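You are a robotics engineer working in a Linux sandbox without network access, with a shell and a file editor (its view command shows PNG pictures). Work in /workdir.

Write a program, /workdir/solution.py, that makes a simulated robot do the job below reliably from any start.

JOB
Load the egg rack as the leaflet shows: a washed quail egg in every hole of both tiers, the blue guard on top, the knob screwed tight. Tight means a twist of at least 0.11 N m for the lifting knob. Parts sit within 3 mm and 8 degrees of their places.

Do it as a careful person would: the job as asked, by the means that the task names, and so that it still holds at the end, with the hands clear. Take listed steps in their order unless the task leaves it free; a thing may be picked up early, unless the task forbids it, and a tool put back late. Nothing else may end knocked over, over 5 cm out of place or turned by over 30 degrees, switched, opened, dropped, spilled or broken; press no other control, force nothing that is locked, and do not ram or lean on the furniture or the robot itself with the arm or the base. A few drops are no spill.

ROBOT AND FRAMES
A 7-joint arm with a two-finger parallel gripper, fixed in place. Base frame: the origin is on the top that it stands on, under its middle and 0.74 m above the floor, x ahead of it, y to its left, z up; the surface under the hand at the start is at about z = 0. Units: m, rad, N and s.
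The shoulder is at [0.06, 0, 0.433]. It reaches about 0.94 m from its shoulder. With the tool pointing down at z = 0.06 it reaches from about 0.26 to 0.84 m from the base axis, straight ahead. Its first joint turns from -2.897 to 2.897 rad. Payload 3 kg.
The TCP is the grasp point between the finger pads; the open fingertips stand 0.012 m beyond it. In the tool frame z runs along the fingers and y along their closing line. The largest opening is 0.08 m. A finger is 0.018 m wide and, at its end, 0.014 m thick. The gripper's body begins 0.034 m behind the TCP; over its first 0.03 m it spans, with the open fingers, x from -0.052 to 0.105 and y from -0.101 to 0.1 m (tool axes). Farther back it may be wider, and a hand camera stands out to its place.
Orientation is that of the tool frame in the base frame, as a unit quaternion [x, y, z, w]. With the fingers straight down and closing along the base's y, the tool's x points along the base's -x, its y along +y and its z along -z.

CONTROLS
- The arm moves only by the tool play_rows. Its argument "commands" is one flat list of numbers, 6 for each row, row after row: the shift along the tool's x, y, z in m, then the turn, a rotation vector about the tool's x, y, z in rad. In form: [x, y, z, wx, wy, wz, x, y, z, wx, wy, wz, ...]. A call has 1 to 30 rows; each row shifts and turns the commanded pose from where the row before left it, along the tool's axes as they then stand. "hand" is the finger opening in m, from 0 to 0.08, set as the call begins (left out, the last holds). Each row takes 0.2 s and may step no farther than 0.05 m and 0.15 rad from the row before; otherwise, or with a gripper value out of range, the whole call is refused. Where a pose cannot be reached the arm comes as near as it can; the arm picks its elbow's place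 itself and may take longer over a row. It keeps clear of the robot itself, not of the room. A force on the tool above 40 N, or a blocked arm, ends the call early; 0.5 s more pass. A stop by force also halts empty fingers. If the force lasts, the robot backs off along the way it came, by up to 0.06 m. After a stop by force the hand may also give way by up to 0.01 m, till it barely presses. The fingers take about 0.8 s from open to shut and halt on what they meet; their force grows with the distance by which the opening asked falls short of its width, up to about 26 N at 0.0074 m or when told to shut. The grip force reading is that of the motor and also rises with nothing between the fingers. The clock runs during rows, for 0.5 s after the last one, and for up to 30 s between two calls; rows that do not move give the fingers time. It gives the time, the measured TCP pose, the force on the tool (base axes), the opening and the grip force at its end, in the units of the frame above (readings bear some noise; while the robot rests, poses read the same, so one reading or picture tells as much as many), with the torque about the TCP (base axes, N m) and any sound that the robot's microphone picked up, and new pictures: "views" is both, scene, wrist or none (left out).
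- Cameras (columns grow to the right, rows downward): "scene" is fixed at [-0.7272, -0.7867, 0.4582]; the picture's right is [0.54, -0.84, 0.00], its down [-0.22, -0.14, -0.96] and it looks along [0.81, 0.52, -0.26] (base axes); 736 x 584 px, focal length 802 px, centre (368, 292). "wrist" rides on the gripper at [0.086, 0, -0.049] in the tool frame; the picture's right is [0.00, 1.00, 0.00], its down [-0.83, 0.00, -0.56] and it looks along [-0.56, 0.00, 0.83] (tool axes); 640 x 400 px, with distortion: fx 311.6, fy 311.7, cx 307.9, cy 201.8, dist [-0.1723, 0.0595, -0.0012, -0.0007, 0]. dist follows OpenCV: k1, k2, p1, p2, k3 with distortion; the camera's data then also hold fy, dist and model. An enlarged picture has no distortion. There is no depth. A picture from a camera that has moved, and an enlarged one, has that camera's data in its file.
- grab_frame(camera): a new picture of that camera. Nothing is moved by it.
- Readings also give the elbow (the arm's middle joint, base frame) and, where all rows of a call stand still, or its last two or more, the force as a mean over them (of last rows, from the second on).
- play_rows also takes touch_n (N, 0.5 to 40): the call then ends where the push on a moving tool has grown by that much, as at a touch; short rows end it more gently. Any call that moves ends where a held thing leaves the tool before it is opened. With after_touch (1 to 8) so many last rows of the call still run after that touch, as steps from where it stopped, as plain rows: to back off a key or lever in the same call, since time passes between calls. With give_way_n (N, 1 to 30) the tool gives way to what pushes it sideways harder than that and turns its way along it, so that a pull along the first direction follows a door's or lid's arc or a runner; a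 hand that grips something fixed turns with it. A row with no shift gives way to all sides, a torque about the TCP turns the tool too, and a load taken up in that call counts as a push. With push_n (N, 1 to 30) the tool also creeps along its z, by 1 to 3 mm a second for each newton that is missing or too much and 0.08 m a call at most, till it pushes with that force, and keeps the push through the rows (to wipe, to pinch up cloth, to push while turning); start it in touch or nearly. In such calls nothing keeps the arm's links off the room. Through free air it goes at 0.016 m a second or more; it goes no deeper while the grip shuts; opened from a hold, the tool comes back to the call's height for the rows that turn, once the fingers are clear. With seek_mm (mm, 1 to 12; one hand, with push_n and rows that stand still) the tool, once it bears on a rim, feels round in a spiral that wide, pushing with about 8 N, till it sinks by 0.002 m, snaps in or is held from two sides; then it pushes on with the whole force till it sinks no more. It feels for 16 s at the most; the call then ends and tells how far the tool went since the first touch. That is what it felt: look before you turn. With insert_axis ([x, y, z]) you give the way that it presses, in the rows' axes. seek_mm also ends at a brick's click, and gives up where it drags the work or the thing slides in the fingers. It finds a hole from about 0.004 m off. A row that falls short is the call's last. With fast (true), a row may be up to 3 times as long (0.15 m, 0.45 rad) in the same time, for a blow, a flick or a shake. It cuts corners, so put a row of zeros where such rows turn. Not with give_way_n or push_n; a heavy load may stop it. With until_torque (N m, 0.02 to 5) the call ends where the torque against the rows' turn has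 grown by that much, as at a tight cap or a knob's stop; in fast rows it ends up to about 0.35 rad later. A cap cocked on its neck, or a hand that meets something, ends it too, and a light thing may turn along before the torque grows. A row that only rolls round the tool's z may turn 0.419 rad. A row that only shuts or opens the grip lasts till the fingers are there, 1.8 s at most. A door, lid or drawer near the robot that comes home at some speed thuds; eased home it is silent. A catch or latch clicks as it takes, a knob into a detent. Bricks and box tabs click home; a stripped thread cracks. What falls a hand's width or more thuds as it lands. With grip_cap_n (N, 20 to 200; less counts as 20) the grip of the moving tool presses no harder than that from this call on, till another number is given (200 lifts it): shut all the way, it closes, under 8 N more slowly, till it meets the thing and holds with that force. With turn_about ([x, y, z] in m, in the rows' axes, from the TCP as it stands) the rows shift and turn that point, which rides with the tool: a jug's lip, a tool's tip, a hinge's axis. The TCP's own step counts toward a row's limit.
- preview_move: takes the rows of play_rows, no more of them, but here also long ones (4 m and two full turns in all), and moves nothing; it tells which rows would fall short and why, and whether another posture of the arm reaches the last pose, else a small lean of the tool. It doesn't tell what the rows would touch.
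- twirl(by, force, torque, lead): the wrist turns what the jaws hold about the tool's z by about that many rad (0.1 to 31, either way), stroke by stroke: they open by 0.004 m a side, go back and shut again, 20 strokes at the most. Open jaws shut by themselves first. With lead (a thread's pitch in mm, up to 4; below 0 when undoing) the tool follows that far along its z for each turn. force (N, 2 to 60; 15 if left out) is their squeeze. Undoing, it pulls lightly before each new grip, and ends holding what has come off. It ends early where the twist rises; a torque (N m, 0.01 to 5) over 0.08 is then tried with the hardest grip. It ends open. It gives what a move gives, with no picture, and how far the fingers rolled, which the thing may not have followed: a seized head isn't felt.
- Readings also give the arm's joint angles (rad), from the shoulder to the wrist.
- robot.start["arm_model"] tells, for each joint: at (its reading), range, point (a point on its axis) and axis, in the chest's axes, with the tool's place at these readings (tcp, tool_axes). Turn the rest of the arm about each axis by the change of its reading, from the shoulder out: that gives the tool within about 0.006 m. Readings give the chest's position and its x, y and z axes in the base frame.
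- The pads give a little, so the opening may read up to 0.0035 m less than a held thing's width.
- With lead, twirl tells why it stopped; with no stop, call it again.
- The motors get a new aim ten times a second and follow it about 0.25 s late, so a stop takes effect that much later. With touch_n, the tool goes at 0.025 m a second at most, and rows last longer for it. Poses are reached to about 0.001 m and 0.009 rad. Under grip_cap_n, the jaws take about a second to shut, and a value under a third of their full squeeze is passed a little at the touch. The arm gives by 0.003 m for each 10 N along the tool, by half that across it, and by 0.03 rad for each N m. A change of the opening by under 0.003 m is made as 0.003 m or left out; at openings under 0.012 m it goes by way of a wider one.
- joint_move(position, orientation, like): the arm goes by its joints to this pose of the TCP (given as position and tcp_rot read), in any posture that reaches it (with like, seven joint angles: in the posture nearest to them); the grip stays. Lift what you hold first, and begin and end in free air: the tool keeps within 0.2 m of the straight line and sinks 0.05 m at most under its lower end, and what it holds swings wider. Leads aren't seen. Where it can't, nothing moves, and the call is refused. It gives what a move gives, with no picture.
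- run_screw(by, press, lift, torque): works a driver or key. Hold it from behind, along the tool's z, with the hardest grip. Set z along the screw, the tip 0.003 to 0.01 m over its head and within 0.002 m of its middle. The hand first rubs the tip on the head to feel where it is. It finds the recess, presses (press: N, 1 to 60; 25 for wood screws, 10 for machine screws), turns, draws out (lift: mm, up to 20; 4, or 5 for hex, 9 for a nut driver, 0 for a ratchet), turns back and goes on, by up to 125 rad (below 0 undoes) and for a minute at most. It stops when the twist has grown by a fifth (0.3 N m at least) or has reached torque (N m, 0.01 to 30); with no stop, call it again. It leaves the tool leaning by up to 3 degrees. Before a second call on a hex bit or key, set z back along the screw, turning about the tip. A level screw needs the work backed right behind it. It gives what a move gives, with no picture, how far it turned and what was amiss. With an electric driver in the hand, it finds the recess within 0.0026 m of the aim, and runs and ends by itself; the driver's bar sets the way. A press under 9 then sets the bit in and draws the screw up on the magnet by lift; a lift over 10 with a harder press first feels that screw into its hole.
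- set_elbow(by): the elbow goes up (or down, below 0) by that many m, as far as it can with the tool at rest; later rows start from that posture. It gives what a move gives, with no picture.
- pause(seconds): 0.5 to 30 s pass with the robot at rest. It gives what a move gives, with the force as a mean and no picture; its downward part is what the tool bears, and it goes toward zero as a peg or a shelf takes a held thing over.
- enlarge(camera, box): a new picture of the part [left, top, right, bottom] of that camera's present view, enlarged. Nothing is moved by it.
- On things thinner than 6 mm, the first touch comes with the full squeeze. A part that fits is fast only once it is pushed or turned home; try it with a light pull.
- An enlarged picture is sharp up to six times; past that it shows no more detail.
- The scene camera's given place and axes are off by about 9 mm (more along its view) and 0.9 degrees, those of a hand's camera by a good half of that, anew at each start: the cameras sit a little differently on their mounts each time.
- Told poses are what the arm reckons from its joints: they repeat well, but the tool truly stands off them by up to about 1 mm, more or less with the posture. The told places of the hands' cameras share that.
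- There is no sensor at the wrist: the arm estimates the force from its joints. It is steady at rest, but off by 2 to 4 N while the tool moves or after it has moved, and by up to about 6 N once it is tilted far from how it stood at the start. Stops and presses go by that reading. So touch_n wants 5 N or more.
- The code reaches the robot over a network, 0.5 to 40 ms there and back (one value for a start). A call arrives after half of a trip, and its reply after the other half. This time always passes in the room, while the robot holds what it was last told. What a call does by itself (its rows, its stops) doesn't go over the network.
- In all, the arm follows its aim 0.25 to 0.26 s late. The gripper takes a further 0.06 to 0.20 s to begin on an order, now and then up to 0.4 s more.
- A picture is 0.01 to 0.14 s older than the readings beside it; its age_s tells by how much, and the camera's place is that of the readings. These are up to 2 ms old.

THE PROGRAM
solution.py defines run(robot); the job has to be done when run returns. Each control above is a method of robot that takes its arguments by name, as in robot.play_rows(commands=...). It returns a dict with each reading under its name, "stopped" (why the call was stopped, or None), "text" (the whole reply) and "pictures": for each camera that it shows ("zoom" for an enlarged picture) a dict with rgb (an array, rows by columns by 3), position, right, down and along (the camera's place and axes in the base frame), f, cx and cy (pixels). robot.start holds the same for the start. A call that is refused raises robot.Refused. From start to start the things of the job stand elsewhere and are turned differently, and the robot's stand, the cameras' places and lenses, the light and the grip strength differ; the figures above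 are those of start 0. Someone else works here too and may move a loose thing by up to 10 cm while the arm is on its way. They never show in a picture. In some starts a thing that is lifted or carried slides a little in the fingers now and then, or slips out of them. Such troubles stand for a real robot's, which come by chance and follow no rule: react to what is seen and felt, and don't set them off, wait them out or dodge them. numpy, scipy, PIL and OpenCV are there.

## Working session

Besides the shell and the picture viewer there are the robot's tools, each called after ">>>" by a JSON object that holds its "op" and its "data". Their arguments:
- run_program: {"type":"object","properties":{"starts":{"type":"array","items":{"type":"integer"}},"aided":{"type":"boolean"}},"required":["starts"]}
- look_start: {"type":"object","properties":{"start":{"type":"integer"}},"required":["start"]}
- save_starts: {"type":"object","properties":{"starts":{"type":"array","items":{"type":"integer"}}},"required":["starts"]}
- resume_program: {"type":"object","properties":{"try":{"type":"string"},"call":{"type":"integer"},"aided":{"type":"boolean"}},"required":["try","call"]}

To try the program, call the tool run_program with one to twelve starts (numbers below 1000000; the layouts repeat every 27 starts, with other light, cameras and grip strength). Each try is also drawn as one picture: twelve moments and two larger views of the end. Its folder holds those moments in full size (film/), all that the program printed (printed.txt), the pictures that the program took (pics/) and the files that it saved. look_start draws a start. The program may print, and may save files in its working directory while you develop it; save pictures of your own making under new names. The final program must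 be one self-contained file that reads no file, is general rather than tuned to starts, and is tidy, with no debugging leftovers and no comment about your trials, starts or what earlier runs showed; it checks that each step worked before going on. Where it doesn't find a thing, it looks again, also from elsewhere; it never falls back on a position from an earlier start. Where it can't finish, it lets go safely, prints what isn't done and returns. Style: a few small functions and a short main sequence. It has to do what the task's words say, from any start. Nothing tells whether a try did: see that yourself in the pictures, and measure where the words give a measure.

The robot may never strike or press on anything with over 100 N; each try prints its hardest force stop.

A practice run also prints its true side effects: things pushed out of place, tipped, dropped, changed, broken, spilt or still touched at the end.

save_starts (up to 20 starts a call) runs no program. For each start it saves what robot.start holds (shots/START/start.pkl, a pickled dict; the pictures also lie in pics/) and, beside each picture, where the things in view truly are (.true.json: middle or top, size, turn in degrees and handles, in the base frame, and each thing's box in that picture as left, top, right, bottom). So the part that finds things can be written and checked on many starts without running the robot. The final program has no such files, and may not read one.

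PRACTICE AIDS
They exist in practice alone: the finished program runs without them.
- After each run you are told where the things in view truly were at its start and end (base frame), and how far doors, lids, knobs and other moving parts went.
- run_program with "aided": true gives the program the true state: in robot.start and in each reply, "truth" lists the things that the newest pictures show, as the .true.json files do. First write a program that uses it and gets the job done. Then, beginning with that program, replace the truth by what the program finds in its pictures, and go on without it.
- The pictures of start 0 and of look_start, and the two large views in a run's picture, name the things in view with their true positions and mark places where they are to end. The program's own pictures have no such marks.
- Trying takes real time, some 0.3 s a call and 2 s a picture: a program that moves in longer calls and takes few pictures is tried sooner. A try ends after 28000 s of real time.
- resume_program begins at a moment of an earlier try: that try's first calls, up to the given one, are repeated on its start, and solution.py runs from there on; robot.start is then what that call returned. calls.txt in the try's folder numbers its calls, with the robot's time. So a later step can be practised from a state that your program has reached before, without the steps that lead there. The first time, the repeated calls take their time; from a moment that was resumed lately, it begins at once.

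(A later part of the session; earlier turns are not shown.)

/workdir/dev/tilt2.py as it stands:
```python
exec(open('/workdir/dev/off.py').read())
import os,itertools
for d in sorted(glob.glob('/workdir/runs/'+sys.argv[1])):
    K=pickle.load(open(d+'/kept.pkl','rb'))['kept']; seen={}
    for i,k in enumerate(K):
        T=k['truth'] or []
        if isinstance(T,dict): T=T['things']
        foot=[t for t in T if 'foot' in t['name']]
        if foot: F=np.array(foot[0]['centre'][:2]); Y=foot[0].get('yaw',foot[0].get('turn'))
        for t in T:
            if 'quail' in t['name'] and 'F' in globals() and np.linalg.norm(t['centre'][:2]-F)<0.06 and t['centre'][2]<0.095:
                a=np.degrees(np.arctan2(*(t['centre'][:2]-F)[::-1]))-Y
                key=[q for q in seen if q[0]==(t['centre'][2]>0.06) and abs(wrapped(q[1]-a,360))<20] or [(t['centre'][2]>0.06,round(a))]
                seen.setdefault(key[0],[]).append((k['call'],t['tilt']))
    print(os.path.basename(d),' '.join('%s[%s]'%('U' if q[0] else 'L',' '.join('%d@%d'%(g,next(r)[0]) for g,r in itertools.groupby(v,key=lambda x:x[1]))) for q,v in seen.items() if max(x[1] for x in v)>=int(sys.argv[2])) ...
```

>>> {"op": "run_program", "data": {"starts": [57,70,35,98,100,101,102,103,104,105,106,107], "aided": true}}

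```text
start 57: the program ran to its end; ended at 950 s after 700 calls; force stops 0; side effects: none; picture: runs/026_start57/film.png
truly, at the start (base frame, m): egg rack foot middle [0.463, 0.278, 0.067], turned -88.0 degrees; egg tier middle [0.641, 0.237, 0.027], turned 2.0 degrees; washed quail egg middle [0.165, 0.215, 0.03], turned 0.0 degrees; washed quail egg middle [0.217, 0.215, 0.03], turned 90.0 degrees; washed quail egg middle [0.268, 0.216, 0.03], turned -180.0 degrees; washed quail egg middle [0.321, 0.216, 0.03], turned -90.0 degrees; washed quail egg middle [0.165, 0.267, 0.03], turned 0.0 degrees; washed quail egg middle [0.216, 0.267, 0.03], turned 90.0 degrees; egg tier middle [0.801, 0.243, 0.027], turned 2.0 degrees; washed quail egg middle [0.268, 0.268, 0.03], turned 180.0 degrees; washed quail egg middle [0.32, 0.268, 0.03], turned -90.0 degrees; washed quail egg middle [0.164, 0.319, 0.03], turned 0.0 degrees; washed quail egg middle [0.216, 0.319, 0.03], turned 90.0 degrees; washed quail egg middle [0.268, 0.32, 0.03], turned 180.0 degrees; washed quail egg middle [0.32, 0.32, 0.03], turned -90.0 degrees; orange spacer middle [0.733, 0.377, 0.018], turned 102.0 degrees
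truly, at the end (base frame, m): egg rack foot middle [0.463, 0.278, 0.067], turned -88.0 degrees; egg tier middle [0.462, 0.278, 0.041], turned 91.0 degrees; washed quail egg middle [0.502, 0.302, 0.085], turned -87.0 degrees; washed quail egg middle [0.503, 0.257, 0.085], turned 21.0 degrees; washed quail egg middle [0.502, 0.302, 0.035], turned 128.0 degrees; washed quail egg middle [0.462, 0.324, 0.084], turned -93.0 degrees; washed quail egg middle [0.422, 0.301, 0.085], turned -174.0 degrees; egg tier middle [0.463, 0.279, 0.089], turned 91.0 degrees; washed quail egg middle [0.463, 0.232, 0.036], turned -174.0 degrees; washed quail egg middle [0.464, 0.233, 0.085], turned -18.0 degrees; washed quail egg middle [0.423, 0.255, 0.085], turned -173.0 degrees; washed quail egg middle [0.503, 0.256, 0.036], turned 133.0 degrees; blue egg guard middle [0.463, 0.278, 0.114], turned 32.0 degrees; lifting knob middle [0.463, 0.278, 0.137], turned -36.0 degrees; green egg board middle [0.243, 0.271, 0.016], turned 0.0 degrees; egg rack leaflet middle [0.484, 0.595, 0.133], turned 8.0 degrees
The rack is loaded and its knob is tight.
mounted 17 real 747 s, cpu 89 s

start 70: the program ran to its end; ended at 933 s after 663 calls; force stops 0; side effects: none; picture: runs/026_start70/film.png
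truly, at the start (base frame, m): egg rack foot middle [0.299, -0.135, 0.067], turned -64.0 degrees; egg tier middle [0.11, -0.22, 0.027], turned -130.0 degrees; washed quail egg middle [0.466, 0.162, 0.03], turned -136.0 degrees; washed quail egg middle [0.429, 0.126, 0.03], turned -46.0 degrees; washed quail egg middle [0.392, 0.089, 0.03], turned 44.0 degrees; washed quail egg middle [0.354, 0.053, 0.03], turned 134.0 degrees; washed quail egg middle [0.502, 0.125, 0.03], turned -136.0 degrees; washed quail egg middle [0.465, 0.088, 0.03], turned -46.0 degrees; egg tier middle [0.006, -0.342, 0.027], turned -130.0 degrees; washed quail egg middle [0.428, 0.052, 0.03], turned 44.0 degrees; washed quail egg middle [0.391, 0.016, 0.03], turned 134.0 degrees; washed quail egg middle [0.539, 0.087, 0.03], turned -136.0 degrees; washed quail egg middle [0.501, 0.051, 0.03], turned -46.0 degrees; washed quail egg middle [0.464, 0.015, 0.03], turned 44.0 degrees; washed quail egg middle [0.427, -0.021, 0.03], turned 134.0 degrees; orange spacer middle [0.099, -0.398, 0.018], turned -3.0 degrees
truly, at the end (base frame, m): egg rack foot middle [0.33, -0.152, 0.067], turned -68.0 degrees; egg tier middle [0.33, -0.152, 0.089], turned -129.0 degrees; washed quail egg middle [0.312, -0.11, 0.036], turned -5.0 degrees; washed quail egg middle [0.376, -0.158, 0.036], turned -23.0 degrees; washed quail egg middle [0.285, -0.145, 0.085], turned -17.0 degrees; washed quail egg middle [0.285, -0.146, 0.036], turned 69.0 degrees; egg tier middle [0.33, -0.153, 0.041], turned -67.0 degrees; washed quail egg middle [0.358, -0.116, 0.036], turned 45.0 degrees; washed quail egg middle [0.301, -0.188, 0.084], turned 47.0 degrees; washed quail egg middle [0.346, -0.195, 0.084], turned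 94.0 degrees; washed quail egg middle [0.359, -0.117, 0.085], turned -71.0 degrees; washed quail egg middle [0.375, -0.159, 0.085], turned 72.0 degrees; washed quail egg middle [0.313, -0.109, 0.085], turned -175.0 degrees; blue egg guard middle [0.33, -0.152, 0.114], turned -69.0 degrees; lifting knob middle [0.33, -0.152, 0.137], turned -72.0 degrees; egg rack leaflet middle [0.572, -0.297, 0.133], turned -129.0 degrees
The rack is loaded and its knob is tight.
mounted 17 real 722 s, cpu 83 s

start 35: the program ran to its end; ended at 1209 s after 895 calls; force stops 0; side effects: none; picture: runs/026_start35/film.png
truly, at the start (base frame, m): egg rack foot middle [0.327, -0.157, 0.067], turned 135.0 degrees; egg tier middle [0.131, -0.214, 0.027], turned -141.0 degrees; washed quail egg middle [0.458, 0.152, 0.03], turned -136.0 degrees; washed quail egg middle [0.421, 0.116, 0.03], turned -46.0 degrees; washed quail egg middle [0.383, 0.08, 0.03], turned 44.0 degrees; washed quail egg middle [0.345, 0.044, 0.03], turned 134.0 degrees; washed quail egg middle [0.494, 0.115, 0.03], turned -136.0 degrees; washed quail egg middle [0.457, 0.079, 0.03], turned -46.0 degrees; egg tier middle [0.007, -0.315, 0.027], turned -141.0 degrees; washed quail egg middle [0.419, 0.043, 0.03], turned 44.0 degrees; washed quail egg middle [0.382, 0.007, 0.03], turned 134.0 degrees; washed quail egg middle [0.53, 0.078, 0.03], turned -136.0 degrees; washed quail egg middle [0.493, 0.041, 0.03], turned -46.0 degrees; washed quail egg middle [0.455, 0.006, 0.03], turned 44.0 degrees; washed quail egg middle [0.418, -0.031, 0.03], turned 134.0 degrees; orange spacer middle [0.116, -0.414, 0.018], turned 19.0 degrees
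truly, at the end (base frame, m): egg rack foot middle [0.327, -0.157, 0.067], turned 135.0 degrees; egg tier middle [0.327, -0.157, 0.089], turned -43.0 degrees; washed quail egg middle [0.283, -0.17, 0.085], turned 26.0 degrees; washed quail egg middle [0.295, -0.124, 0.036], turned 132.0 degrees; washed quail egg middle [0.372, -0.145, 0.035], turned -51.0 degrees; egg tier middle [0.327, -0.157, 0.041], turned -46.0 degrees; washed quail egg middle [0.339, -0.112, 0.036], turned 62.0 degrees; washed quail egg middle [0.294, -0.125, 0.085], turned -38.0 degrees; washed quail egg middle [0.371, -0.143, 0.084], turned 87.0 degrees; washed quail egg middle [0.36, -0.188, 0.085], turned 46.0 degrees; washed quail egg middle [0.316, -0.201, 0.085], turned 74.0 degrees; washed quail egg middle [0.337, -0.112, 0.085], turned 137.0 degrees; blue egg guard middle [0.327, -0.157, 0.114], turned 76.0 degrees; lifting knob middle [0.327, -0.157, 0.137], turned 124.0 degrees; egg rack leaflet middle [0.553, -0.274, 0.133], turned -137.0 degrees
The rack is loaded and its knob is tight.
mounted 17 real 894 s, cpu 109 s

start 98: the program ran to its end; ended at 904 s after 628 calls; force stops 0; side effects: none; picture: runs/026_start98/film.png
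truly, at the start (base frame, m): egg rack foot middle [0.371, 0.075, 0.067], turned -72.0 degrees; egg tier middle [0.244, -0.125, 0.027], turned -92.0 degrees; washed quail egg middle [0.214, 0.378, 0.03], turned -90.0 degrees; washed quail egg middle [0.214, 0.326, 0.03], turned 0.0 degrees; washed quail egg middle [0.214, 0.274, 0.03], turned 90.0 degrees; washed quail egg middle [0.214, 0.222, 0.03], turned 180.0 degrees; washed quail egg middle [0.266, 0.378, 0.03], turned -90.0 degrees; washed quail egg middle [0.266, 0.326, 0.03], turned 0.0 degrees; egg tier middle [0.239, -0.285, 0.027], turned -92.0 degrees; washed quail egg middle [0.266, 0.274, 0.03], turned 90.0 degrees; washed quail egg middle [0.266, 0.222, 0.03], turned 180.0 degrees; washed quail egg middle [0.318, 0.378, 0.03], turned -90.0 degrees; washed quail egg middle [0.318, 0.326, 0.03], turned 0.0 degrees; washed quail egg middle [0.318, 0.274, 0.03], turned 90.0 degrees; washed quail egg middle [0.318, 0.222, 0.03], turned 180.0 degrees; orange spacer middle [0.38, -0.251, 0.018], turned -92.0 degrees
truly, at the end (base frame, m): egg rack foot middle [0.368, 0.073, 0.067], turned -85.0 degrees; egg tier middle [0.368, 0.073, 0.089], turned -27.0 degrees; washed quail egg middle [0.327, 0.093, 0.035], turned -21.0 degrees; washed quail egg middle [0.329, 0.047, 0.084], turned -85.0 degrees; washed quail egg middle [0.408, 0.052, 0.085], turned 163.0 degrees; washed quail egg middle [0.329, 0.047, 0.035], turned 119.0 degrees; washed quail egg middle [0.365, 0.118, 0.036], turned 8.0 degrees; egg tier middle [0.368, 0.073, 0.041], turned -146.0 degrees; washed quail egg middle [0.327, 0.093, 0.084], turned -120.0 degrees; washed quail egg middle [0.406, 0.098, 0.036], turned -121.0 degrees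; washed quail egg middle [0.37, 0.026, 0.084], turned -36.0 degrees; washed quail egg middle [0.406, 0.098, 0.085], turned 75.0 degrees; washed quail egg middle [0.365, 0.118, 0.085], turned -158.0 degrees; blue egg guard middle [0.368, 0.073, 0.114], turned -25.0 degrees; lifting knob middle [0.368, 0.073, 0.137], turned -70.0 degrees; egg rack leaflet middle [0.618, 0.116, 0.133], turned -98.0 degrees
The rack is loaded and its knob is tight.
mounted 17 real 713 s, cpu 85 s

start 100: the program ran to its end; ended at 1039 s after 738 calls; force stops 0; side effects: none; picture: runs/026_start100/film.png
truly, at the start (base frame, m): egg rack foot middle [0.332, 0.316, 0.067], turned -79.0 degrees; egg tier middle [0.254, 0.141, 0.027], turned -91.0 degrees; washed quail egg middle [0.214, 0.628, 0.03], turned -90.0 degrees; washed quail egg middle [0.214, 0.576, 0.03], turned 0.0 degrees; washed quail egg middle [0.214, 0.524, 0.03], turned 90.0 degrees; washed quail egg middle [0.214, 0.472, 0.03], turned 180.0 degrees; washed quail egg middle [0.266, 0.628, 0.03], turned -90.0 degrees; washed quail egg middle [0.266, 0.576, 0.03], turned 0.0 degrees; egg tier middle [0.251, -0.019, 0.027], turned -91.0 degrees; washed quail egg middle [0.266, 0.524, 0.03], turned 90.0 degrees; washed quail egg middle [0.266, 0.472, 0.03], turned 180.0 degrees; washed quail egg middle [0.318, 0.628, 0.03], turned -90.0 degrees; washed quail egg middle [0.318, 0.576, 0.03], turned 0.0 degrees; washed quail egg middle [0.318, 0.524, 0.03], turned 90.0 degrees; washed quail egg middle [0.318, 0.472, 0.03], turned 180.0 degrees; orange spacer middle [0.354, -0.002, 0.018], turned 103.0 degrees
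truly, at the end (base frame, m): egg rack foot middle [0.336, 0.314, 0.067], turned -83.0 degrees; egg tier middle [0.336, 0.314, 0.089], turned -22.0 degrees; washed quail egg middle [0.3, 0.286, 0.084], turned -119.0 degrees; washed quail egg middle [0.373, 0.341, 0.036], turned -9.0 degrees; washed quail egg middle [0.342, 0.268, 0.084], turned 15.0 degrees; washed quail egg middle [0.332, 0.36, 0.035], turned 1.0 degrees; egg tier middle [0.336, 0.314, 0.041], turned -85.0 degrees; washed quail egg middle [0.294, 0.333, 0.036], turned 156.0 degrees; washed quail egg middle [0.378, 0.297, 0.084], turned 108.0 degrees; washed quail egg middle [0.33, 0.36, 0.085], turned 85.0 degrees; washed quail egg middle [0.293, 0.331, 0.084], turned -164.0 degrees; washed quail egg middle [0.372, 0.342, 0.084], turned 18.0 degrees; blue egg guard middle [0.336, 0.314, 0.114], turned -83.0 degrees; lifting knob middle [0.336, 0.314, 0.137], turned -122.0 degrees; egg rack leaflet middle [0.612, 0.392, 0.133], turned -95.0 degrees; tier board middle [0.318, 0.06, 0.016], turned -91.0 degrees
The rack is loaded and its knob is tight.
mounted 17 real 799 s, cpu 87 s

start 101: the program ran to its end; ended at 1009 s after 719 calls; force stops 0; side effects: none; picture: runs/026_start101/film.png
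truly, at the start (base frame, m): egg rack foot middle [0.312, 0.129, 0.067], turned -99.0 degrees; egg tier middle [0.227, -0.08, 0.027], turned -85.0 degrees; washed quail egg middle [0.214, 0.428, 0.03], turned -90.0 degrees; washed quail egg middle [0.214, 0.376, 0.03], turned 0.0 degrees; washed quail egg middle [0.214, 0.324, 0.03], turned 90.0 degrees; washed quail egg middle [0.214, 0.272, 0.03], turned 180.0 degrees; washed quail egg middle [0.266, 0.428, 0.03], turned -90.0 degrees; washed quail egg middle [0.266, 0.376, 0.03], turned 0.0 degrees; egg tier middle [0.241, -0.239, 0.027], turned -85.0 degrees; washed quail egg middle [0.266, 0.324, 0.03], turned 90.0 degrees; washed quail egg middle [0.266, 0.272, 0.03], turned 180.0 degrees; washed quail egg middle [0.318, 0.428, 0.03], turned -90.0 degrees; washed quail egg middle [0.318, 0.376, 0.03], turned 0.0 degrees; washed quail egg middle [0.318, 0.324, 0.03], turned 90.0 degrees; washed quail egg middle [0.318, 0.272, 0.03], turned 180.0 degrees; orange spacer middle [0.393, -0.169, 0.018], turned -86.0 degrees
truly, at the end (base frame, m): egg rack foot middle [0.357, 0.113, 0.067], turned -128.0 degrees; egg tier middle [0.357, 0.113, 0.089], turned -128.0 degrees; washed quail egg middle [0.329, 0.076, 0.035], turned 118.0 degrees; washed quail egg middle [0.339, 0.155, 0.035], turned 27.0 degrees; washed quail egg middle [0.329, 0.076, 0.085], turned 18.0 degrees; washed quail egg middle [0.311, 0.118, 0.036], turned 88.0 degrees; egg tier middle [0.357, 0.113, 0.041], turned -6.0 degrees; washed quail egg middle [0.384, 0.15, 0.036], turned 53.0 degrees; washed quail egg middle [0.312, 0.119, 0.084], turned -1.0 degrees; washed quail egg middle [0.34, 0.155, 0.085], turned -36.0 degrees; washed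 quail egg middle [0.375, 0.07, 0.085], turned -57.0 degrees; washed quail egg middle [0.385, 0.149, 0.084], turned 47.0 degrees; washed quail egg middle [0.403, 0.107, 0.084], turned -175.0 degrees; blue egg guard middle [0.357, 0.113, 0.114], turned -68.0 degrees; lifting knob middle [0.357, 0.113, 0.137], turned 178.0 degrees; egg rack leaflet middle [0.62, 0.121, 0.133], turned -85.0 degrees
The rack is loaded and its knob is tight.
mounted 17 real 760 s, cpu 86 s

start 102: the program ran to its end; ended at 905 s after 644 calls; force stops 0; side effects: none; picture: runs/026_start102/film.png
truly, at the start (base frame, m): egg rack foot middle [0.327, 0.331, 0.067], turned 162.0 degrees; egg tier middle [0.256, 0.127, 0.027], turned -90.0 degrees; washed quail egg middle [0.214, 0.642, 0.03], turned -91.0 degrees; washed quail egg middle [0.213, 0.59, 0.03], turned -1.0 degrees; washed quail egg middle [0.212, 0.538, 0.03], turned 89.0 degrees; washed quail egg middle [0.211, 0.486, 0.03], turned 179.0 degrees; washed quail egg middle [0.266, 0.641, 0.03], turned -91.0 degrees; washed quail egg middle [0.265, 0.589, 0.03], turned -1.0 degrees; egg tier middle [0.256, -0.033, 0.027], turned -90.0 degrees; washed quail egg middle [0.264, 0.537, 0.03], turned 89.0 degrees; washed quail egg middle [0.263, 0.485, 0.03], turned 179.0 degrees; washed quail egg middle [0.318, 0.64, 0.03], turned -91.0 degrees; washed quail egg middle [0.317, 0.588, 0.03], turned -1.0 degrees; washed quail egg middle [0.316, 0.536, 0.03], turned 89.0 degrees; washed quail egg middle [0.315, 0.484, 0.03], turned 179.0 degrees; orange spacer middle [0.413, -0.012, 0.018], turned 109.0 degrees
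truly, at the end (base frame, m): egg rack foot middle [0.327, 0.331, 0.067], turned 162.0 degrees; egg tier middle [0.327, 0.331, 0.041], turned -82.0 degrees; washed quail egg middle [0.32, 0.377, 0.035], turned 3.0 degrees; washed quail egg middle [0.336, 0.286, 0.084], turned 18.0 degrees; washed quail egg middle [0.292, 0.301, 0.085], turned 163.0 degrees; egg tier middle [0.327, 0.331, 0.089], turned -19.0 degrees; washed quail egg middle [0.284, 0.348, 0.036], turned -109.0 degrees; washed quail egg middle [0.318, 0.376, 0.085], turned -3.0 degrees; washed quail egg middle [0.37, 0.316, 0.084], turned -158.0 degrees; washed quail egg middle [0.283, 0.346, 0.084], turned -162.0 degrees; washed quail egg middle [0.362, 0.361, 0.085], turned 71.0 degrees; blue egg guard middle [0.327, 0.331, 0.114], turned -80.0 degrees; lifting knob middle [0.327, 0.331, 0.137], turned -167.0 degrees; egg rack leaflet middle [0.596, 0.277, 0.133], turned -87.0 degrees; tier board middle [0.321, 0.048, 0.016], turned -90.0 degrees
The rack is loaded and its knob is tight.
mounted 17 real 705 s, cpu 77 s

start 103: the program ran to its end; ended at 915 s after 631 calls; force stops 0; side effects: none; picture: runs/026_start103/film.png
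truly, at the start (base frame, m): egg rack foot middle [0.351, 0.077, 0.067], turned -65.0 degrees; egg tier middle [0.256, -0.115, 0.027], turned -90.0 degrees; washed quail egg middle [0.214, 0.378, 0.03], turned -90.0 degrees; washed quail egg middle [0.214, 0.326, 0.03], turned 0.0 degrees; washed quail egg middle [0.214, 0.274, 0.03], turned 90.0 degrees; washed quail egg middle [0.214, 0.222, 0.03], turned 180.0 degrees; washed quail egg middle [0.266, 0.378, 0.03], turned -90.0 degrees; washed quail egg middle [0.266, 0.326, 0.03], turned 0.0 degrees; egg tier middle [0.256, -0.275, 0.027], turned -90.0 degrees; washed quail egg middle [0.266, 0.274, 0.03], turned 90.0 degrees; washed quail egg middle [0.266, 0.222, 0.03], turned 180.0 degrees; washed quail egg middle [0.318, 0.378, 0.03], turned -90.0 degrees; washed quail egg middle [0.318, 0.326, 0.03], turned 0.0 degrees; washed quail egg middle [0.318, 0.274, 0.03], turned 90.0 degrees; washed quail egg middle [0.318, 0.222, 0.03], turned 180.0 degrees; orange spacer middle [0.357, -0.339, 0.018], turned -9.0 degrees
truly, at the end (base frame, m): egg rack foot middle [0.349, 0.108, 0.067], turned -83.0 degrees; egg tier middle [0.349, 0.108, 0.041], turned 37.0 degrees; washed quail egg middle [0.313, 0.081, 0.036], turned 105.0 degrees; washed quail egg middle [0.345, 0.154, 0.085], turned 49.0 degrees; washed quail egg middle [0.391, 0.089, 0.084], turned 161.0 degrees; washed quail egg middle [0.307, 0.127, 0.035], turned -18.0 degrees; washed quail egg middle [0.344, 0.154, 0.036], turned 1.0 degrees; egg tier middle [0.349, 0.108, 0.089], turned -144.0 degrees; washed quail egg middle [0.312, 0.081, 0.085], turned -43.0 degrees; washed quail egg middle [0.354, 0.063, 0.084], turned 164.0 degrees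; washed quail egg middle [0.386, 0.136, 0.036], turned -146.0 degrees; washed quail egg middle [0.307, 0.127, 0.085], turned 14.0 degrees; washed quail egg middle [0.387, 0.135, 0.085], turned -7.0 degrees; blue egg guard middle [0.349, 0.108, 0.114], turned -83.0 degrees; lifting knob middle [0.349, 0.108, 0.137], turned 111.0 degrees; egg rack leaflet middle [0.592, -0.026, 0.133], turned -88.0 degrees
The rack is loaded and its knob is tight.
mounted 17 real 719 s, cpu 80 s

start 104: the program ran to its end; ended at 894 s after 648 calls; force stops 0; side effects: none; picture: runs/026_start104/film.png
truly, at the start (base frame, m): egg rack foot middle [0.457, -0.075, 0.067], turned 24.0 degrees; egg tier middle [0.568, -0.251, 0.027], turned -47.0 degrees; washed quail egg middle [0.202, 0.1, 0.03], turned -45.0 degrees; washed quail egg middle [0.239, 0.064, 0.03], turned 45.0 degrees; washed quail egg middle [0.276, 0.027, 0.03], turned 135.0 degrees; washed quail egg middle [0.312, -0.01, 0.03], turned -135.0 degrees; washed quail egg middle [0.239, 0.137, 0.03], turned -45.0 degrees; washed quail egg middle [0.276, 0.101, 0.03], turned 45.0 degrees; egg tier middle [0.677, -0.369, 0.027], turned -47.0 degrees; washed quail egg middle [0.312, 0.064, 0.03], turned 135.0 degrees; washed quail egg middle [0.349, 0.027, 0.03], turned -135.0 degrees; washed quail egg middle [0.276, 0.174, 0.03], turned -45.0 degrees; washed quail egg middle [0.313, 0.137, 0.03], turned 45.0 degrees; washed quail egg middle [0.349, 0.1, 0.03], turned 135.0 degrees; washed quail egg middle [0.386, 0.064, 0.03], turned -135.0 degrees; orange spacer middle [0.764, -0.22, 0.018], turned 69.0 degrees
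truly, at the end (base frame, m): egg rack foot middle [0.457, -0.075, 0.067], turned 24.0 degrees; egg tier middle [0.457, -0.075, 0.041], turned 25.0 degrees; washed quail egg middle [0.495, -0.102, 0.085], turned -2.0 degrees; washed quail egg middle [0.499, -0.056, 0.085], turned -125.0 degrees; washed quail egg middle [0.452, -0.12, 0.085], turned 90.0 degrees; washed quail egg middle [0.462, -0.029, 0.085], turned -36.0 degrees; washed quail egg middle [0.415, -0.094, 0.084], turned -58.0 degrees; egg tier middle [0.457, -0.075, 0.089], turned -96.0 degrees; washed quail egg middle [0.453, -0.121, 0.036], turned 146.0 degrees; washed quail egg middle [0.42, -0.048, 0.085], turned 4.0 degrees; washed quail egg middle [0.495, -0.101, 0.036], turned 68.0 degrees; washed quail egg middle [0.416, -0.094, 0.035], turned 16.0 degrees; blue egg guard middle [0.457, -0.075, 0.114], turned -37.0 degrees; lifting knob middle [0.457, -0.075, 0.137], turned 5.0 degrees; green egg board middle [0.298, 0.086, 0.016], turned -45.0 degrees
The rack is loaded and its knob is tight.
mounted 17 real 711 s, cpu 84 s

start 105: the program ran to its end; ended at 882 s after 617 calls; force stops 0; side effects: none; picture: runs/026_start105/film.png
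truly, at the start (base frame, m): egg rack foot middle [0.302, 0.218, 0.067], turned 96.0 degrees; egg tier middle [0.246, 0.03, 0.027], turned -87.0 degrees; washed quail egg middle [0.214, 0.528, 0.03], turned -90.0 degrees; washed quail egg middle [0.214, 0.476, 0.03], turned 0.0 degrees; washed quail egg middle [0.214, 0.424, 0.03], turned 90.0 degrees; washed quail egg middle [0.214, 0.372, 0.03], turned 180.0 degrees; washed quail egg middle [0.266, 0.528, 0.03], turned -90.0 degrees; washed quail egg middle [0.266, 0.476, 0.03], turned 0.0 degrees; egg tier middle [0.255, -0.13, 0.027], turned -87.0 degrees; washed quail egg middle [0.266, 0.424, 0.03], turned 90.0 degrees; washed quail egg middle [0.266, 0.372, 0.03], turned 180.0 degrees; washed quail egg middle [0.318, 0.528, 0.03], turned -90.0 degrees; washed quail egg middle [0.318, 0.476, 0.03], turned 0.0 degrees; washed quail egg middle [0.318, 0.424, 0.03], turned 90.0 degrees; washed quail egg middle [0.318, 0.372, 0.03], turned 180.0 degrees; orange spacer middle [0.37, -0.149, 0.018], turned 180.0 degrees
truly, at the end (base frame, m): egg rack foot middle [0.301, 0.217, 0.067], turned 92.0 degrees; egg tier middle [0.301, 0.216, 0.089], turned -149.0 degrees; washed quail egg middle [0.262, 0.192, 0.084], turned -109.0 degrees; washed quail egg middle [0.261, 0.193, 0.036], turned -142.0 degrees; washed quail egg middle [0.302, 0.171, 0.085], turned 80.0 degrees; washed quail egg middle [0.3, 0.263, 0.035], turned 6.0 degrees; egg tier middle [0.301, 0.217, 0.041], turned -29.0 degrees; washed quail egg middle [0.261, 0.239, 0.035], turned -127.0 degrees; washed quail egg middle [0.341, 0.194, 0.084], turned -68.0 degrees; washed quail egg middle [0.3, 0.262, 0.084], turned 30.0 degrees; washed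 quail egg middle [0.26, 0.238, 0.085], turned -173.0 degrees; washed quail egg middle [0.34, 0.24, 0.085], turned -99.0 degrees; blue egg guard middle [0.301, 0.216, 0.114], turned -28.0 degrees; lifting knob middle [0.301, 0.217, 0.137], turned -3.0 degrees; egg rack leaflet middle [0.603, 0.197, 0.133], turned -85.0 degrees; green egg board middle [0.27, 0.45, 0.016], turned -90.0 degrees
The rack is loaded and its knob is tight.
mounted 17 real 703 s, cpu 80 s

start 106: the program ran to its end; ended at 1007 s after 696 calls; force stops 0; side effects: none; picture: runs/026_start106/film.png
truly, at the start (base frame, m): egg rack foot middle [0.36, 0.131, 0.067], turned 104.0 degrees; egg tier middle [0.231, -0.066, 0.027], turned -90.0 degrees; washed quail egg middle [0.218, 0.428, 0.03], turned -92.0 degrees; washed quail egg middle [0.217, 0.377, 0.03], turned -2.0 degrees; washed quail egg middle [0.215, 0.325, 0.03], turned 88.0 degrees; washed quail egg middle [0.214, 0.273, 0.03], turned 178.0 degrees; washed quail egg middle [0.27, 0.427, 0.03], turned -92.0 degrees; washed quail egg middle [0.269, 0.375, 0.03], turned -2.0 degrees; egg tier middle [0.231, -0.226, 0.027], turned -90.0 degrees; washed quail egg middle [0.267, 0.323, 0.03], turned 88.0 degrees; washed quail egg middle [0.266, 0.271, 0.03], turned 178.0 degrees; washed quail egg middle [0.322, 0.426, 0.03], turned -92.0 degrees; washed quail egg middle [0.321, 0.374, 0.03], turned -2.0 degrees; washed quail egg middle [0.319, 0.322, 0.03], turned 88.0 degrees; washed quail egg middle [0.318, 0.27, 0.03], turned 178.0 degrees; orange spacer middle [0.351, -0.289, 0.018], turned 140.0 degrees
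truly, at the end (base frame, m): egg rack foot middle [0.347, 0.152, 0.067], turned 102.0 degrees; egg tier middle [0.347, 0.152, 0.089], turned 41.0 degrees; washed quail egg middle [0.381, 0.184, 0.036], turned 3.0 degrees; washed quail egg middle [0.312, 0.122, 0.084], turned -15.0 degrees; washed quail egg middle [0.303, 0.166, 0.036], turned 69.0 degrees; egg tier middle [0.347, 0.152, 0.041], turned 43.0 degrees; washed quail egg middle [0.337, 0.197, 0.036], turned 94.0 degrees; washed quail egg middle [0.391, 0.137, 0.085], turned -140.0 degrees; washed quail egg middle [0.356, 0.107, 0.085], turned -85.0 degrees; washed quail egg middle [0.304, 0.167, 0.085], turned 107.0 degrees; washed quail egg middle [0.338, 0.197, 0.084], turned 172.0 degrees; washed quail egg middle [0.382, 0.182, 0.084], turned 76.0 degrees; blue egg guard middle [0.347, 0.152, 0.114], turned -19.0 degrees; lifting knob middle [0.347, 0.152, 0.137], turned 73.0 degrees; egg rack leaflet middle [0.575, 0.166, 0.133], turned -90.0 degrees; green egg board middle [0.272, 0.35, 0.016], turned -91.0 degrees
The rack is loaded and its knob is tight.
mounted 17 real 762 s, cpu 85 s

start 107: the program ran to its end; ended at 964 s after 834 calls; force stops 0; side effects: none; picture: runs/026_start107/film.png
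truly, at the start (base frame, m): egg rack foot middle [0.389, 0.128, 0.067], turned -77.0 degrees; egg tier middle [0.253, -0.057, 0.027], turned -88.0 degrees; washed quail egg middle [0.215, 0.429, 0.03], turned -92.0 degrees; washed quail egg middle [0.214, 0.377, 0.03], turned -2.0 degrees; washed quail egg middle [0.213, 0.325, 0.03], turned 89.0 degrees; washed quail egg middle [0.212, 0.273, 0.03], turned 178.0 degrees; washed quail egg middle [0.267, 0.428, 0.03], turned -92.0 degrees; washed quail egg middle [0.266, 0.376, 0.03], turned -2.0 degrees; egg tier middle [0.257, -0.217, 0.027], turned -88.0 degrees; washed quail egg middle [0.265, 0.324, 0.03], turned 88.0 degrees; washed quail egg middle [0.264, 0.272, 0.03], turned 179.0 degrees; washed quail egg middle [0.319, 0.427, 0.03], turned -92.0 degrees; washed quail egg middle [0.318, 0.375, 0.03], turned -2.0 degrees; washed quail egg middle [0.317, 0.323, 0.03], turned 88.0 degrees; washed quail egg middle [0.316, 0.271, 0.03], turned 179.0 degrees; orange spacer middle [0.378, -0.162, 0.018], turned 1.0 degrees
truly, at the end (base frame, m): egg rack foot middle [0.389, 0.128, 0.067], turned -77.0 degrees; egg tier middle [0.39, 0.128, 0.09], turned 39.0 degrees; washed quail egg middle [0.379, 0.173, 0.036], turned 97.0 degrees; washed quail egg middle [0.347, 0.144, 0.085], turned -74.0 degrees; washed quail egg middle [0.356, 0.097, 0.036], turned 149.0 degrees; washed quail egg middle [0.345, 0.141, 0.036], turned 68.0 degrees; egg tier middle [0.389, 0.128, 0.041], turned 43.0 degrees; washed quail egg middle [0.354, 0.099, 0.084], turned -56.0 degrees; washed quail egg middle [0.397, 0.082, 0.085], turned -86.0 degrees; washed quail egg middle [0.433, 0.112, 0.085], turned -8.0 degrees; washed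 quail egg middle [0.382, 0.173, 0.085], turned 137.0 degrees; washed quail egg middle [0.425, 0.157, 0.085], turned -122.0 degrees; blue egg guard middle [0.389, 0.128, 0.114], turned -77.0 degrees; lifting knob middle [0.369, -0.263, 0.025], turned 68.0 degrees; egg rack leaflet middle [0.613, 0.202, 0.133], turned -84.0 degrees
Not finished: can't find the guard. Still to go on: 1 x guard, 1 x knob
mounted 15 real 746 s, cpu 117 s
```

```bash
cd /workdir && cat dev/lg.sh; dev/lg.sh 'runs/026_*' 'TROUBLE|REFUSED|room' 150 2>&1 | head -120
```

```text
#!/bin/bash
# lg.sh RUNDIRGLOB [pattern]
for d in /workdir/runs/$1; do echo "== $(basename $d)"; grep -v '  search\|stock\|scenery' $d/log.txt | grep -E "${2:-.}" | cut -c1-${3:-170}; done
== 026_*
grep: /workdir/runs/runs/026_*/log.txt: No such file or directory
```

```bash
cd /workdir && grep -n "grasp guard" -A45 runs/026_start107/log.txt | cut -c1-200 | head -90
```

```text
316:553 grasp guard 0.93 0.68 (387.6 -53.6 10.0 y31.7 t0.0) yaw 0.00 lean 0.00 [-0.16 0.35 0.00 2.86 0.00 -0.06 -0.72] offset 0
317-557   search guard 0.82 (387.6 -53.6 10.0 y30.0 t0.0)
318-557 sight guard (388.2 -53.2 10.0 y31.6 t0.0) match 0.92 moved 0.74 pic 100
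319-560   at grasp [0.37 0.26 -0.50] [0.30 -0.70 -0.20]
320-561   gripped 19.80 [-0.70 -1.90 1.00]
321-562 place 0.65 [0.37 0.08 0.00 2.86 0.02 0.21 -0.39]
322-564 POSTURE [0.37 0.00 0.00 2.86 0.01 0.28 -0.39] [0.09 0.00 0.28 2.87 0.02 0.27 -0.39]
323-567   search rack 0.25 (389.9 127.8 0.0 y-21.1 t0.0)
324-567 sight rack (389.5 128.0 0.0 y-21.0 t0.0) match 0.72 moved 0.39 pic 101
325-569   fits 0.62 0.81
326-569 held guard shift [-0.14 0.01 -5.65] turn [-0.89 0.11 -0.14] match 0.81 width 19.50 pic 102
327-571 NOTE play_rows ['stopped in row 1: the held thing left the tool [390.40 128.00 180.70]
328-571 TROUBLE the arm was stopped: stopped in row 1: the held thing left the tool; the commanded pose is now the measured one
329-600 TROUBLE can't find the guard
330-628 TROUBLE can't find the guard
331-656 TROUBLE can't find the guard
332-684 TROUBLE can't find the guard
333-712 TROUBLE can't find the guard
334-741 TROUBLE can't find the guard
335-770 TROUBLE can't find the guard
336-798 TROUBLE can't find the guard
337-827 TROUBLE can't find the guard
```

```bash
cd /workdir && for f in runs/0*/log.txt; do if grep -q "NOTE.*left the tool" $f; then echo "== $f"; grep -n -B6 "NOTE.*left the tool" $f | grep -E "grasp [a-z]+ |rescue|held |NOTE.*left|place " | cut -c1-150; fi; done 2>&1 | head -120
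```

```text
== runs/015_start0/log.txt
64: 74 NOTE play_rows ['stopped in row 3: the held thing left the tool [381.00 -100.30 115.40]
== runs/021_start42/log.txt
244-421 grasp tier 0.44 0.33 (130.6 -205.1 10.0 y45.7 t0.0) yaw 240.00 lean 45.00 [-1.27 0.48 0.00 2.51 0.03 0.94 0.01] offset 0
249:431 NOTE play_rows ['stopped in row 4: the held thing left the tool [130.90 -214.90 83.70]
== runs/021_start46/log.txt
197-335 grasp tier 0.47 0.30 (254.1 140.9 10.0 y28.7 t0.0) yaw 300.00 lean 45.00 [0.08 0.44 0.10 2.64 0.64 0.81 0.11] offset 0
202:345 NOTE play_rows ['stopped in row 6: the held thing left the tool [254.90 139.80 98.30]
== runs/022_start35/log.txt
432-756 grasp knob 0.67 0.55 (71.2 -441.9 10.0 y0.0 t0.0) yaw 320.00 lean 0.00 [-1.55 0.43 0.00 2.54 0.00 0.18 -0.85] offset 0
437-765 place 0.55 [-1.83 -0.66 1.66 2.88 1.32 0.68 1.91]
438:767 NOTE joint_move ['heard: thud', 'stopped: the held thing left the tool [289.10 -350.60 276.20]
== runs/022_start57/log.txt
334-588 grasp knob 0.16 0.12 (660.4 222.7 10.0 y-120.0 t0.0) yaw 160.00 lean 0.00 [0.36 0.76 0.00 1.82 0.00 0.56 -0.34] offset 0
339:598 NOTE play_rows ['stopped in row 4: the held thing left the tool [659.80 222.20 75.90]
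== runs/023_start57/log.txt
94-135 grasp knob 14.44 14.17 (776.2 346.8 10.0 y-20.0 t0.0) yaw 220.00 lean 40.00 [0.58 1.05 -0.09 1.69 0.21 -0.28 -3.15] offset 0
100:145 NOTE play_rows ['stopped in row 4: the held thing left the tool [774.30 346.30 78.80]
== runs/024_start10/log.txt
254-215 grasp spacer 1.19 0.70 (174.9 -236.5 10.0 y0.0 t0.0) yaw 330.00 lean 45.00 [-0.43 0.61 -0.40 2.41 -0.00 0.91 -0.32] offset 0
260:225 NOTE play_rows ['stopped in row 7: the held thing left the tool [177.80 -237.60 106.80]
== runs/024_start12/log.txt
550-546 place 0.44 [1.00 0.12 -0.01 2.74 0.02 0.29 1.52]
554-552 held guard shift [0.63 -0.24 -0.32] turn [-0.15 -0.13 0.06] match 0.87 width 19.40 pic 115
555:553 NOTE joint_move ['heard: thud', 'stopped: the held thing left the tool [396.60 358.00 293.40]
== runs/025_start12/log.txt
109-148 grasp tier 0.48 0.31 (237.9 121.6 10.0 y35.2 t0.0) yaw 0.00 lean 45.00 [0.61 0.48 -0.00 2.51 -0.01 0.94 -0.00] offset 0
114-158 place 0.32 [0.84 0.42 0.03 2.20 0.25 1.29 0.20]
115:159 NOTE joint_move ['stopped: the held thing left the tool [245.60 124.70 172.20]
238-307 grasp knob 0.73 0.29 (358.0 91.8 10.0 y140.0 t0.0) yaw 250.00 lean 0.00 [0.30 0.29 -0.00 2.92 -0.00 -0.07 -0.22] offset 0
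244:316 NOTE play_rows ['stopped in row 5: the held thing left the tool [359.20 90.30 87.70]
== runs/026_start101/log.txt
341-644 grasp guard 1.27 0.87 (361.1 -66.9 10.0 y35.2 t0.0) yaw 0.00 lean 0.00 [-0.22 0.33 0.00 2.92 0.00 -0.11 -0.83] offset 0
346:652 NOTE play_rows ['stopped in row 5: the held thing left the tool [361.80 -66.90 75.60]
== runs/026_start105/log.txt
182-315 grasp tier 0.49 0.29 (246.0 29.4 10.0 y33.2 t0.0) yaw 0.00 lean 45.00 [0.39 0.44 -0.03 2.62 -0.19 0.86 -0.04] offset 0
187:325 NOTE play_rows ['stopped in row 5: the held thing left the tool [247.10 30.90 91.90]
== runs/026_start107/log.txt
321-562 place 0.65 [0.37 0.08 0.00 2.86 0.02 0.21 -0.39]
326-569 held guard shift [-0.14 0.01 -5.65] turn [-0.89 0.11 -0.14] match 0.81 width 19.50 pic 102
327:571 NOTE play_rows ['stopped in row 1: the held thing left the tool [390.40 128.00 180.70]
```

```bash
cd /workdir && dev/lg.sh '026_*' 'TROUBLE|REFUSED|^ *[0-9]+ room' 130 2>&1 | head -80; python3 dev/tilt2.py '026_*' 4
```

```text
== 026_start100
495 TROUBLE the egg stood askew
523 TROUBLE the egg stood askew
551 TROUBLE the egg stood askew
600 TROUBLE the egg stood askew
628 TROUBLE the egg stood askew
695 TROUBLE the fingers don't get round the knob
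== 026_start101
 69 room (312.1 128.6 0.0 y21.7 t0.0) [30.31 17.50 0.00] 0.18 [1.37 0.53 -0.49 2.49 -0.20 0.88 -0.39]
 74 TROUBLE the rack is not where it was
 90 room (253.1 77.4 0.0 y19.1 t0.0) [89.27 32.49 0.00] 0.48 [0.36 0.43 0.00 2.55 0.02 0.95 0.01]
114 TROUBLE the rack has not come along
129 room (329.7 106.4 0.0 y18.9 t0.0) [32.89 11.97 0.00] 0.58 [1.34 0.55 -0.54 2.49 -0.19 0.86 -0.43]
318 TROUBLE the egg stood askew
479 TROUBLE the egg stood askew
652 TROUBLE the arm was stopped: stopped in row 5: the held thing left the tool; the commanded pose is now the measured one
== 026_start102
142 TROUBLE the egg stood askew
170 TROUBLE the egg stood askew
249 TROUBLE the egg stood askew
== 026_start103
 66 room (350.7 77.5 0.0 y-5.4 t0.0) [11.97 32.89 0.00] 0.21 [0.91 0.37 -0.15 2.70 -1.14 0.76 -0.12]
199 TROUBLE the egg stood askew
252 TROUBLE the egg stood askew
== 026_start104
152 TROUBLE the egg stood askew
460 TROUBLE the egg stood askew
513 TROUBLE the egg stood askew
611 REFUSED joint_move it found no way there; nothing moved
== 026_start105
325 TROUBLE the arm was stopped: stopped in row 5: the held thing left the tool; the commanded pose is now the measured one
376 REFUSED joint_move it found no way there; nothing moved
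401 TROUBLE the egg stood askew
== 026_start106
 63 room (360.4 131.3 0.0 y44.0 t0.0) [-12.50 21.65 0.00] 0.25 [0.97 0.45 -0.14 2.51 -0.80 0.86 -0.24]
152 TROUBLE the egg stood askew
207 TROUBLE the egg stood askew
340 TROUBLE the egg stood askew
429 TROUBLE the fingers missed the tier
== 026_start107
438 TROUBLE the egg stood askew
491 TROUBLE the egg stood askew
571 TROUBLE the arm was stopped: stopped in row 1: the held thing left the tool; the commanded pose is now the measured one
600 TROUBLE can't find the guard
628 TROUBLE can't find the guard
656 TROUBLE can't find the guard
684 TROUBLE can't find the guard
712 TROUBLE can't find the guard
741 TROUBLE can't find the guard
770 TROUBLE can't find the guard
798 TROUBLE can't find the guard
827 TROUBLE can't find the guard
== 026_start35
130 TROUBLE the egg stood askew
168 TROUBLE the egg stood askew
227 TROUBLE the egg stood askew
305 TROUBLE the egg stood askew
333 TROUBLE the egg stood askew
386 TROUBLE the egg stood askew
439 TROUBLE the egg stood askew
468 TROUBLE the egg stood askew
485 TROUBLE the egg does not come to rest in its place
697 TROUBLE the egg stood askew
800 TROUBLE the egg stood askew
== 026_start57
250 TROUBLE the egg stood askew
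408 TROUBLE the egg stood askew
436 TROUBLE the egg stood askew
489 TROUBLE the egg stood askew
607 TROUBLE the egg stood askew
== 026_start70
 72 room (299.1 -135.1 0.0 y-7.0 t0.0) [30.31 -17.50 0.00] 0.21 [0.79 0.52 -0.71 2.70 -0.42 0.63 -0.45]
441 TROUBLE the egg stood askew
519 TROUBLE the egg stood askew
572 TROUBLE the egg stood askew
== 026_start98
149 TROUBLE the egg stood askew
519 TROUBLE the egg stood askew
582 TROUBLE the fingers missed the knob
026_start100 L[2@179 4@735] U[2@360 1@410 2@435 5@498 4@541 10@618 1@646] U[1@460 2@541 4@735] U[19@485 13@513 11@541 1@587 0@735]
026_start101 L[4@308 1@336 4@716] L[1@361 4@716]
026_start102 L[4@132 3@160 2@188 3@292] L[5@239 6@641] L[3@342 4@641] U[4@448 5@641]
026_start103 L[1@164 2@202 3@270 5@628] L[5@242 2@270] U[1@430 2@600 4@628] U[1@479 2@600 4@628]
026_start104 L[4@141 1@171] U[3@503 2@531 3@556 4@645]
026_start105 L[1@134 2@404 4@614] L[1@260 4@614] U[4@391 0@418 1@614] U[3@444 4@614]
026_start106 L[5@142 6@197 1@357 4@693] L[4@197] L[3@250 4@693] L[1@275 2@521 4@693] U[2@546 4@693]
026_start107 L[3@118 4@534] U[2@377 4@494] U[4@481 3@509]
026_start35 L[2@121 6@155 1@189 0@471] L[1@270 2@376 3@582 4@891] L[7@376 2@404] L[4@429 9@457 1@484 2@520 3@891] U[7@687 2@715 1@891]
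026_start57 L[5@240 1@268] U[5@398 1@454] U[4@479 1@507 3@697]
026_start70 L[3@199 4@659] U[4@432 1@459 0@659] U[6@562 2@590]
026_start98 L[8@140 4@166 3@625] L[3@191 4@625] L[3@216 5@625]
```

```bash
cd /workdir && cat dev/harness.py; grep -l "knob has left" runs/*/log.txt; sed -n 565,575p runs/026_start107/calls.txt | cut -c1-200
```

```text
def toss(bench, height, lean, where=None, yaws=YAWS[::3]):
    arm, shape, grip = bench.arm, bench.held.shape, bench.held.pose
    spots = free_spots(bench, shape)[:4] if where is None else [where]
    tools = [shifted(frame(turn=yaw * UP) @ frame(turn=(0, lean * DEG, 0)), spot + height * UP) @ inv(grip) for spot in spots for yaw in yaws]
    costs, postures = bench.planner(0.04).rate([[shifted(t, 0.06 * UP), t] for t in tools])
    costs += np.random.default_rng(int(height * 1000 + abs(arm.home[0]) * 1000)).random(len(costs)) * 0.5
    if not np.isfinite(costs.min()): log('NO TOSS'); return
    bench.travel(postures[costs.argmin()])
    arm.move(tools[costs.argmin()], step=0.015)
    arm.grip(0.045)
    arm.move(shifted(arm.pose, 0.06 * UP))
    log('TOSSED', shape.name, height, lean, tools[costs.argmin()] @ grip)
    bench.held, bench.stocked = None, False


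def have(bench, shape, slot, leans):
    fetch(bench, shape, slot, leans)
    bring(bench, slot)


real_rescue = choose_rescue
def choose_rescue(bench, part):
    global overturn
    keep_overturn = overturn
    if STATE.pop('force', 0) and tilt_of(part.pose) > 1:
        overturn = lambda shape, grip: 0.0 if endwise(grip) else 3.0
    try: return real_rescue(bench, part)
    finally: overturn = keep_overturn


def real_run(robot):
    bench = Bench(robot)
    persist(bench, Bench.get_bearings)
    persist(bench, Bench.take_stock)
    persist(bench, make_room)
    persist(bench, put_on, TIER, LOWER_SEAT * UP, (45, 0))
    for shape, slot, leans, tosses in ((SPACER, SPACER_SEAT * UP, (45, 15, 0), ((0.03, -55), (0.05, -50))), (KNOB, KNOB_SEAT * UP, (0, 40), ((0.03, 40), (0.04, 35), (0.07, 20)))):
        try:
            if shape is KNOB:
                persist(bench, put_on, TIER, UPPER_SEAT * UP, (45, 0))
                persist(bench, put_on, GUARD, GUARD_SEAT * UP, (0,))
            persist(bench, have, shape, slot, leans)
            for n, (height, lean) in enumerate(tosses):
                toss(bench, height, lean)
                STATE['force'] = n < 2
                persist(bench, have, shape, slot, leans)
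                print(shape.name, 'regained at attempt', bench.attempt)
            persist(bench, put_on, shape, slot, leans)
        except Trouble as trouble:
            print(shape.name, 'FAILED', trouble)
            break
565 666.2 s joint_move
566 667.2 s pause
567 667.2 s enlarge
568 668.8 s pause
569 668.8 s enlarge
570 670.6 s play_rows
571 671.0 s play_rows
572 672.0 s pause
573 673.0 s pause
574 673.0 s grab_frame
575 674.2 s play_rows
```

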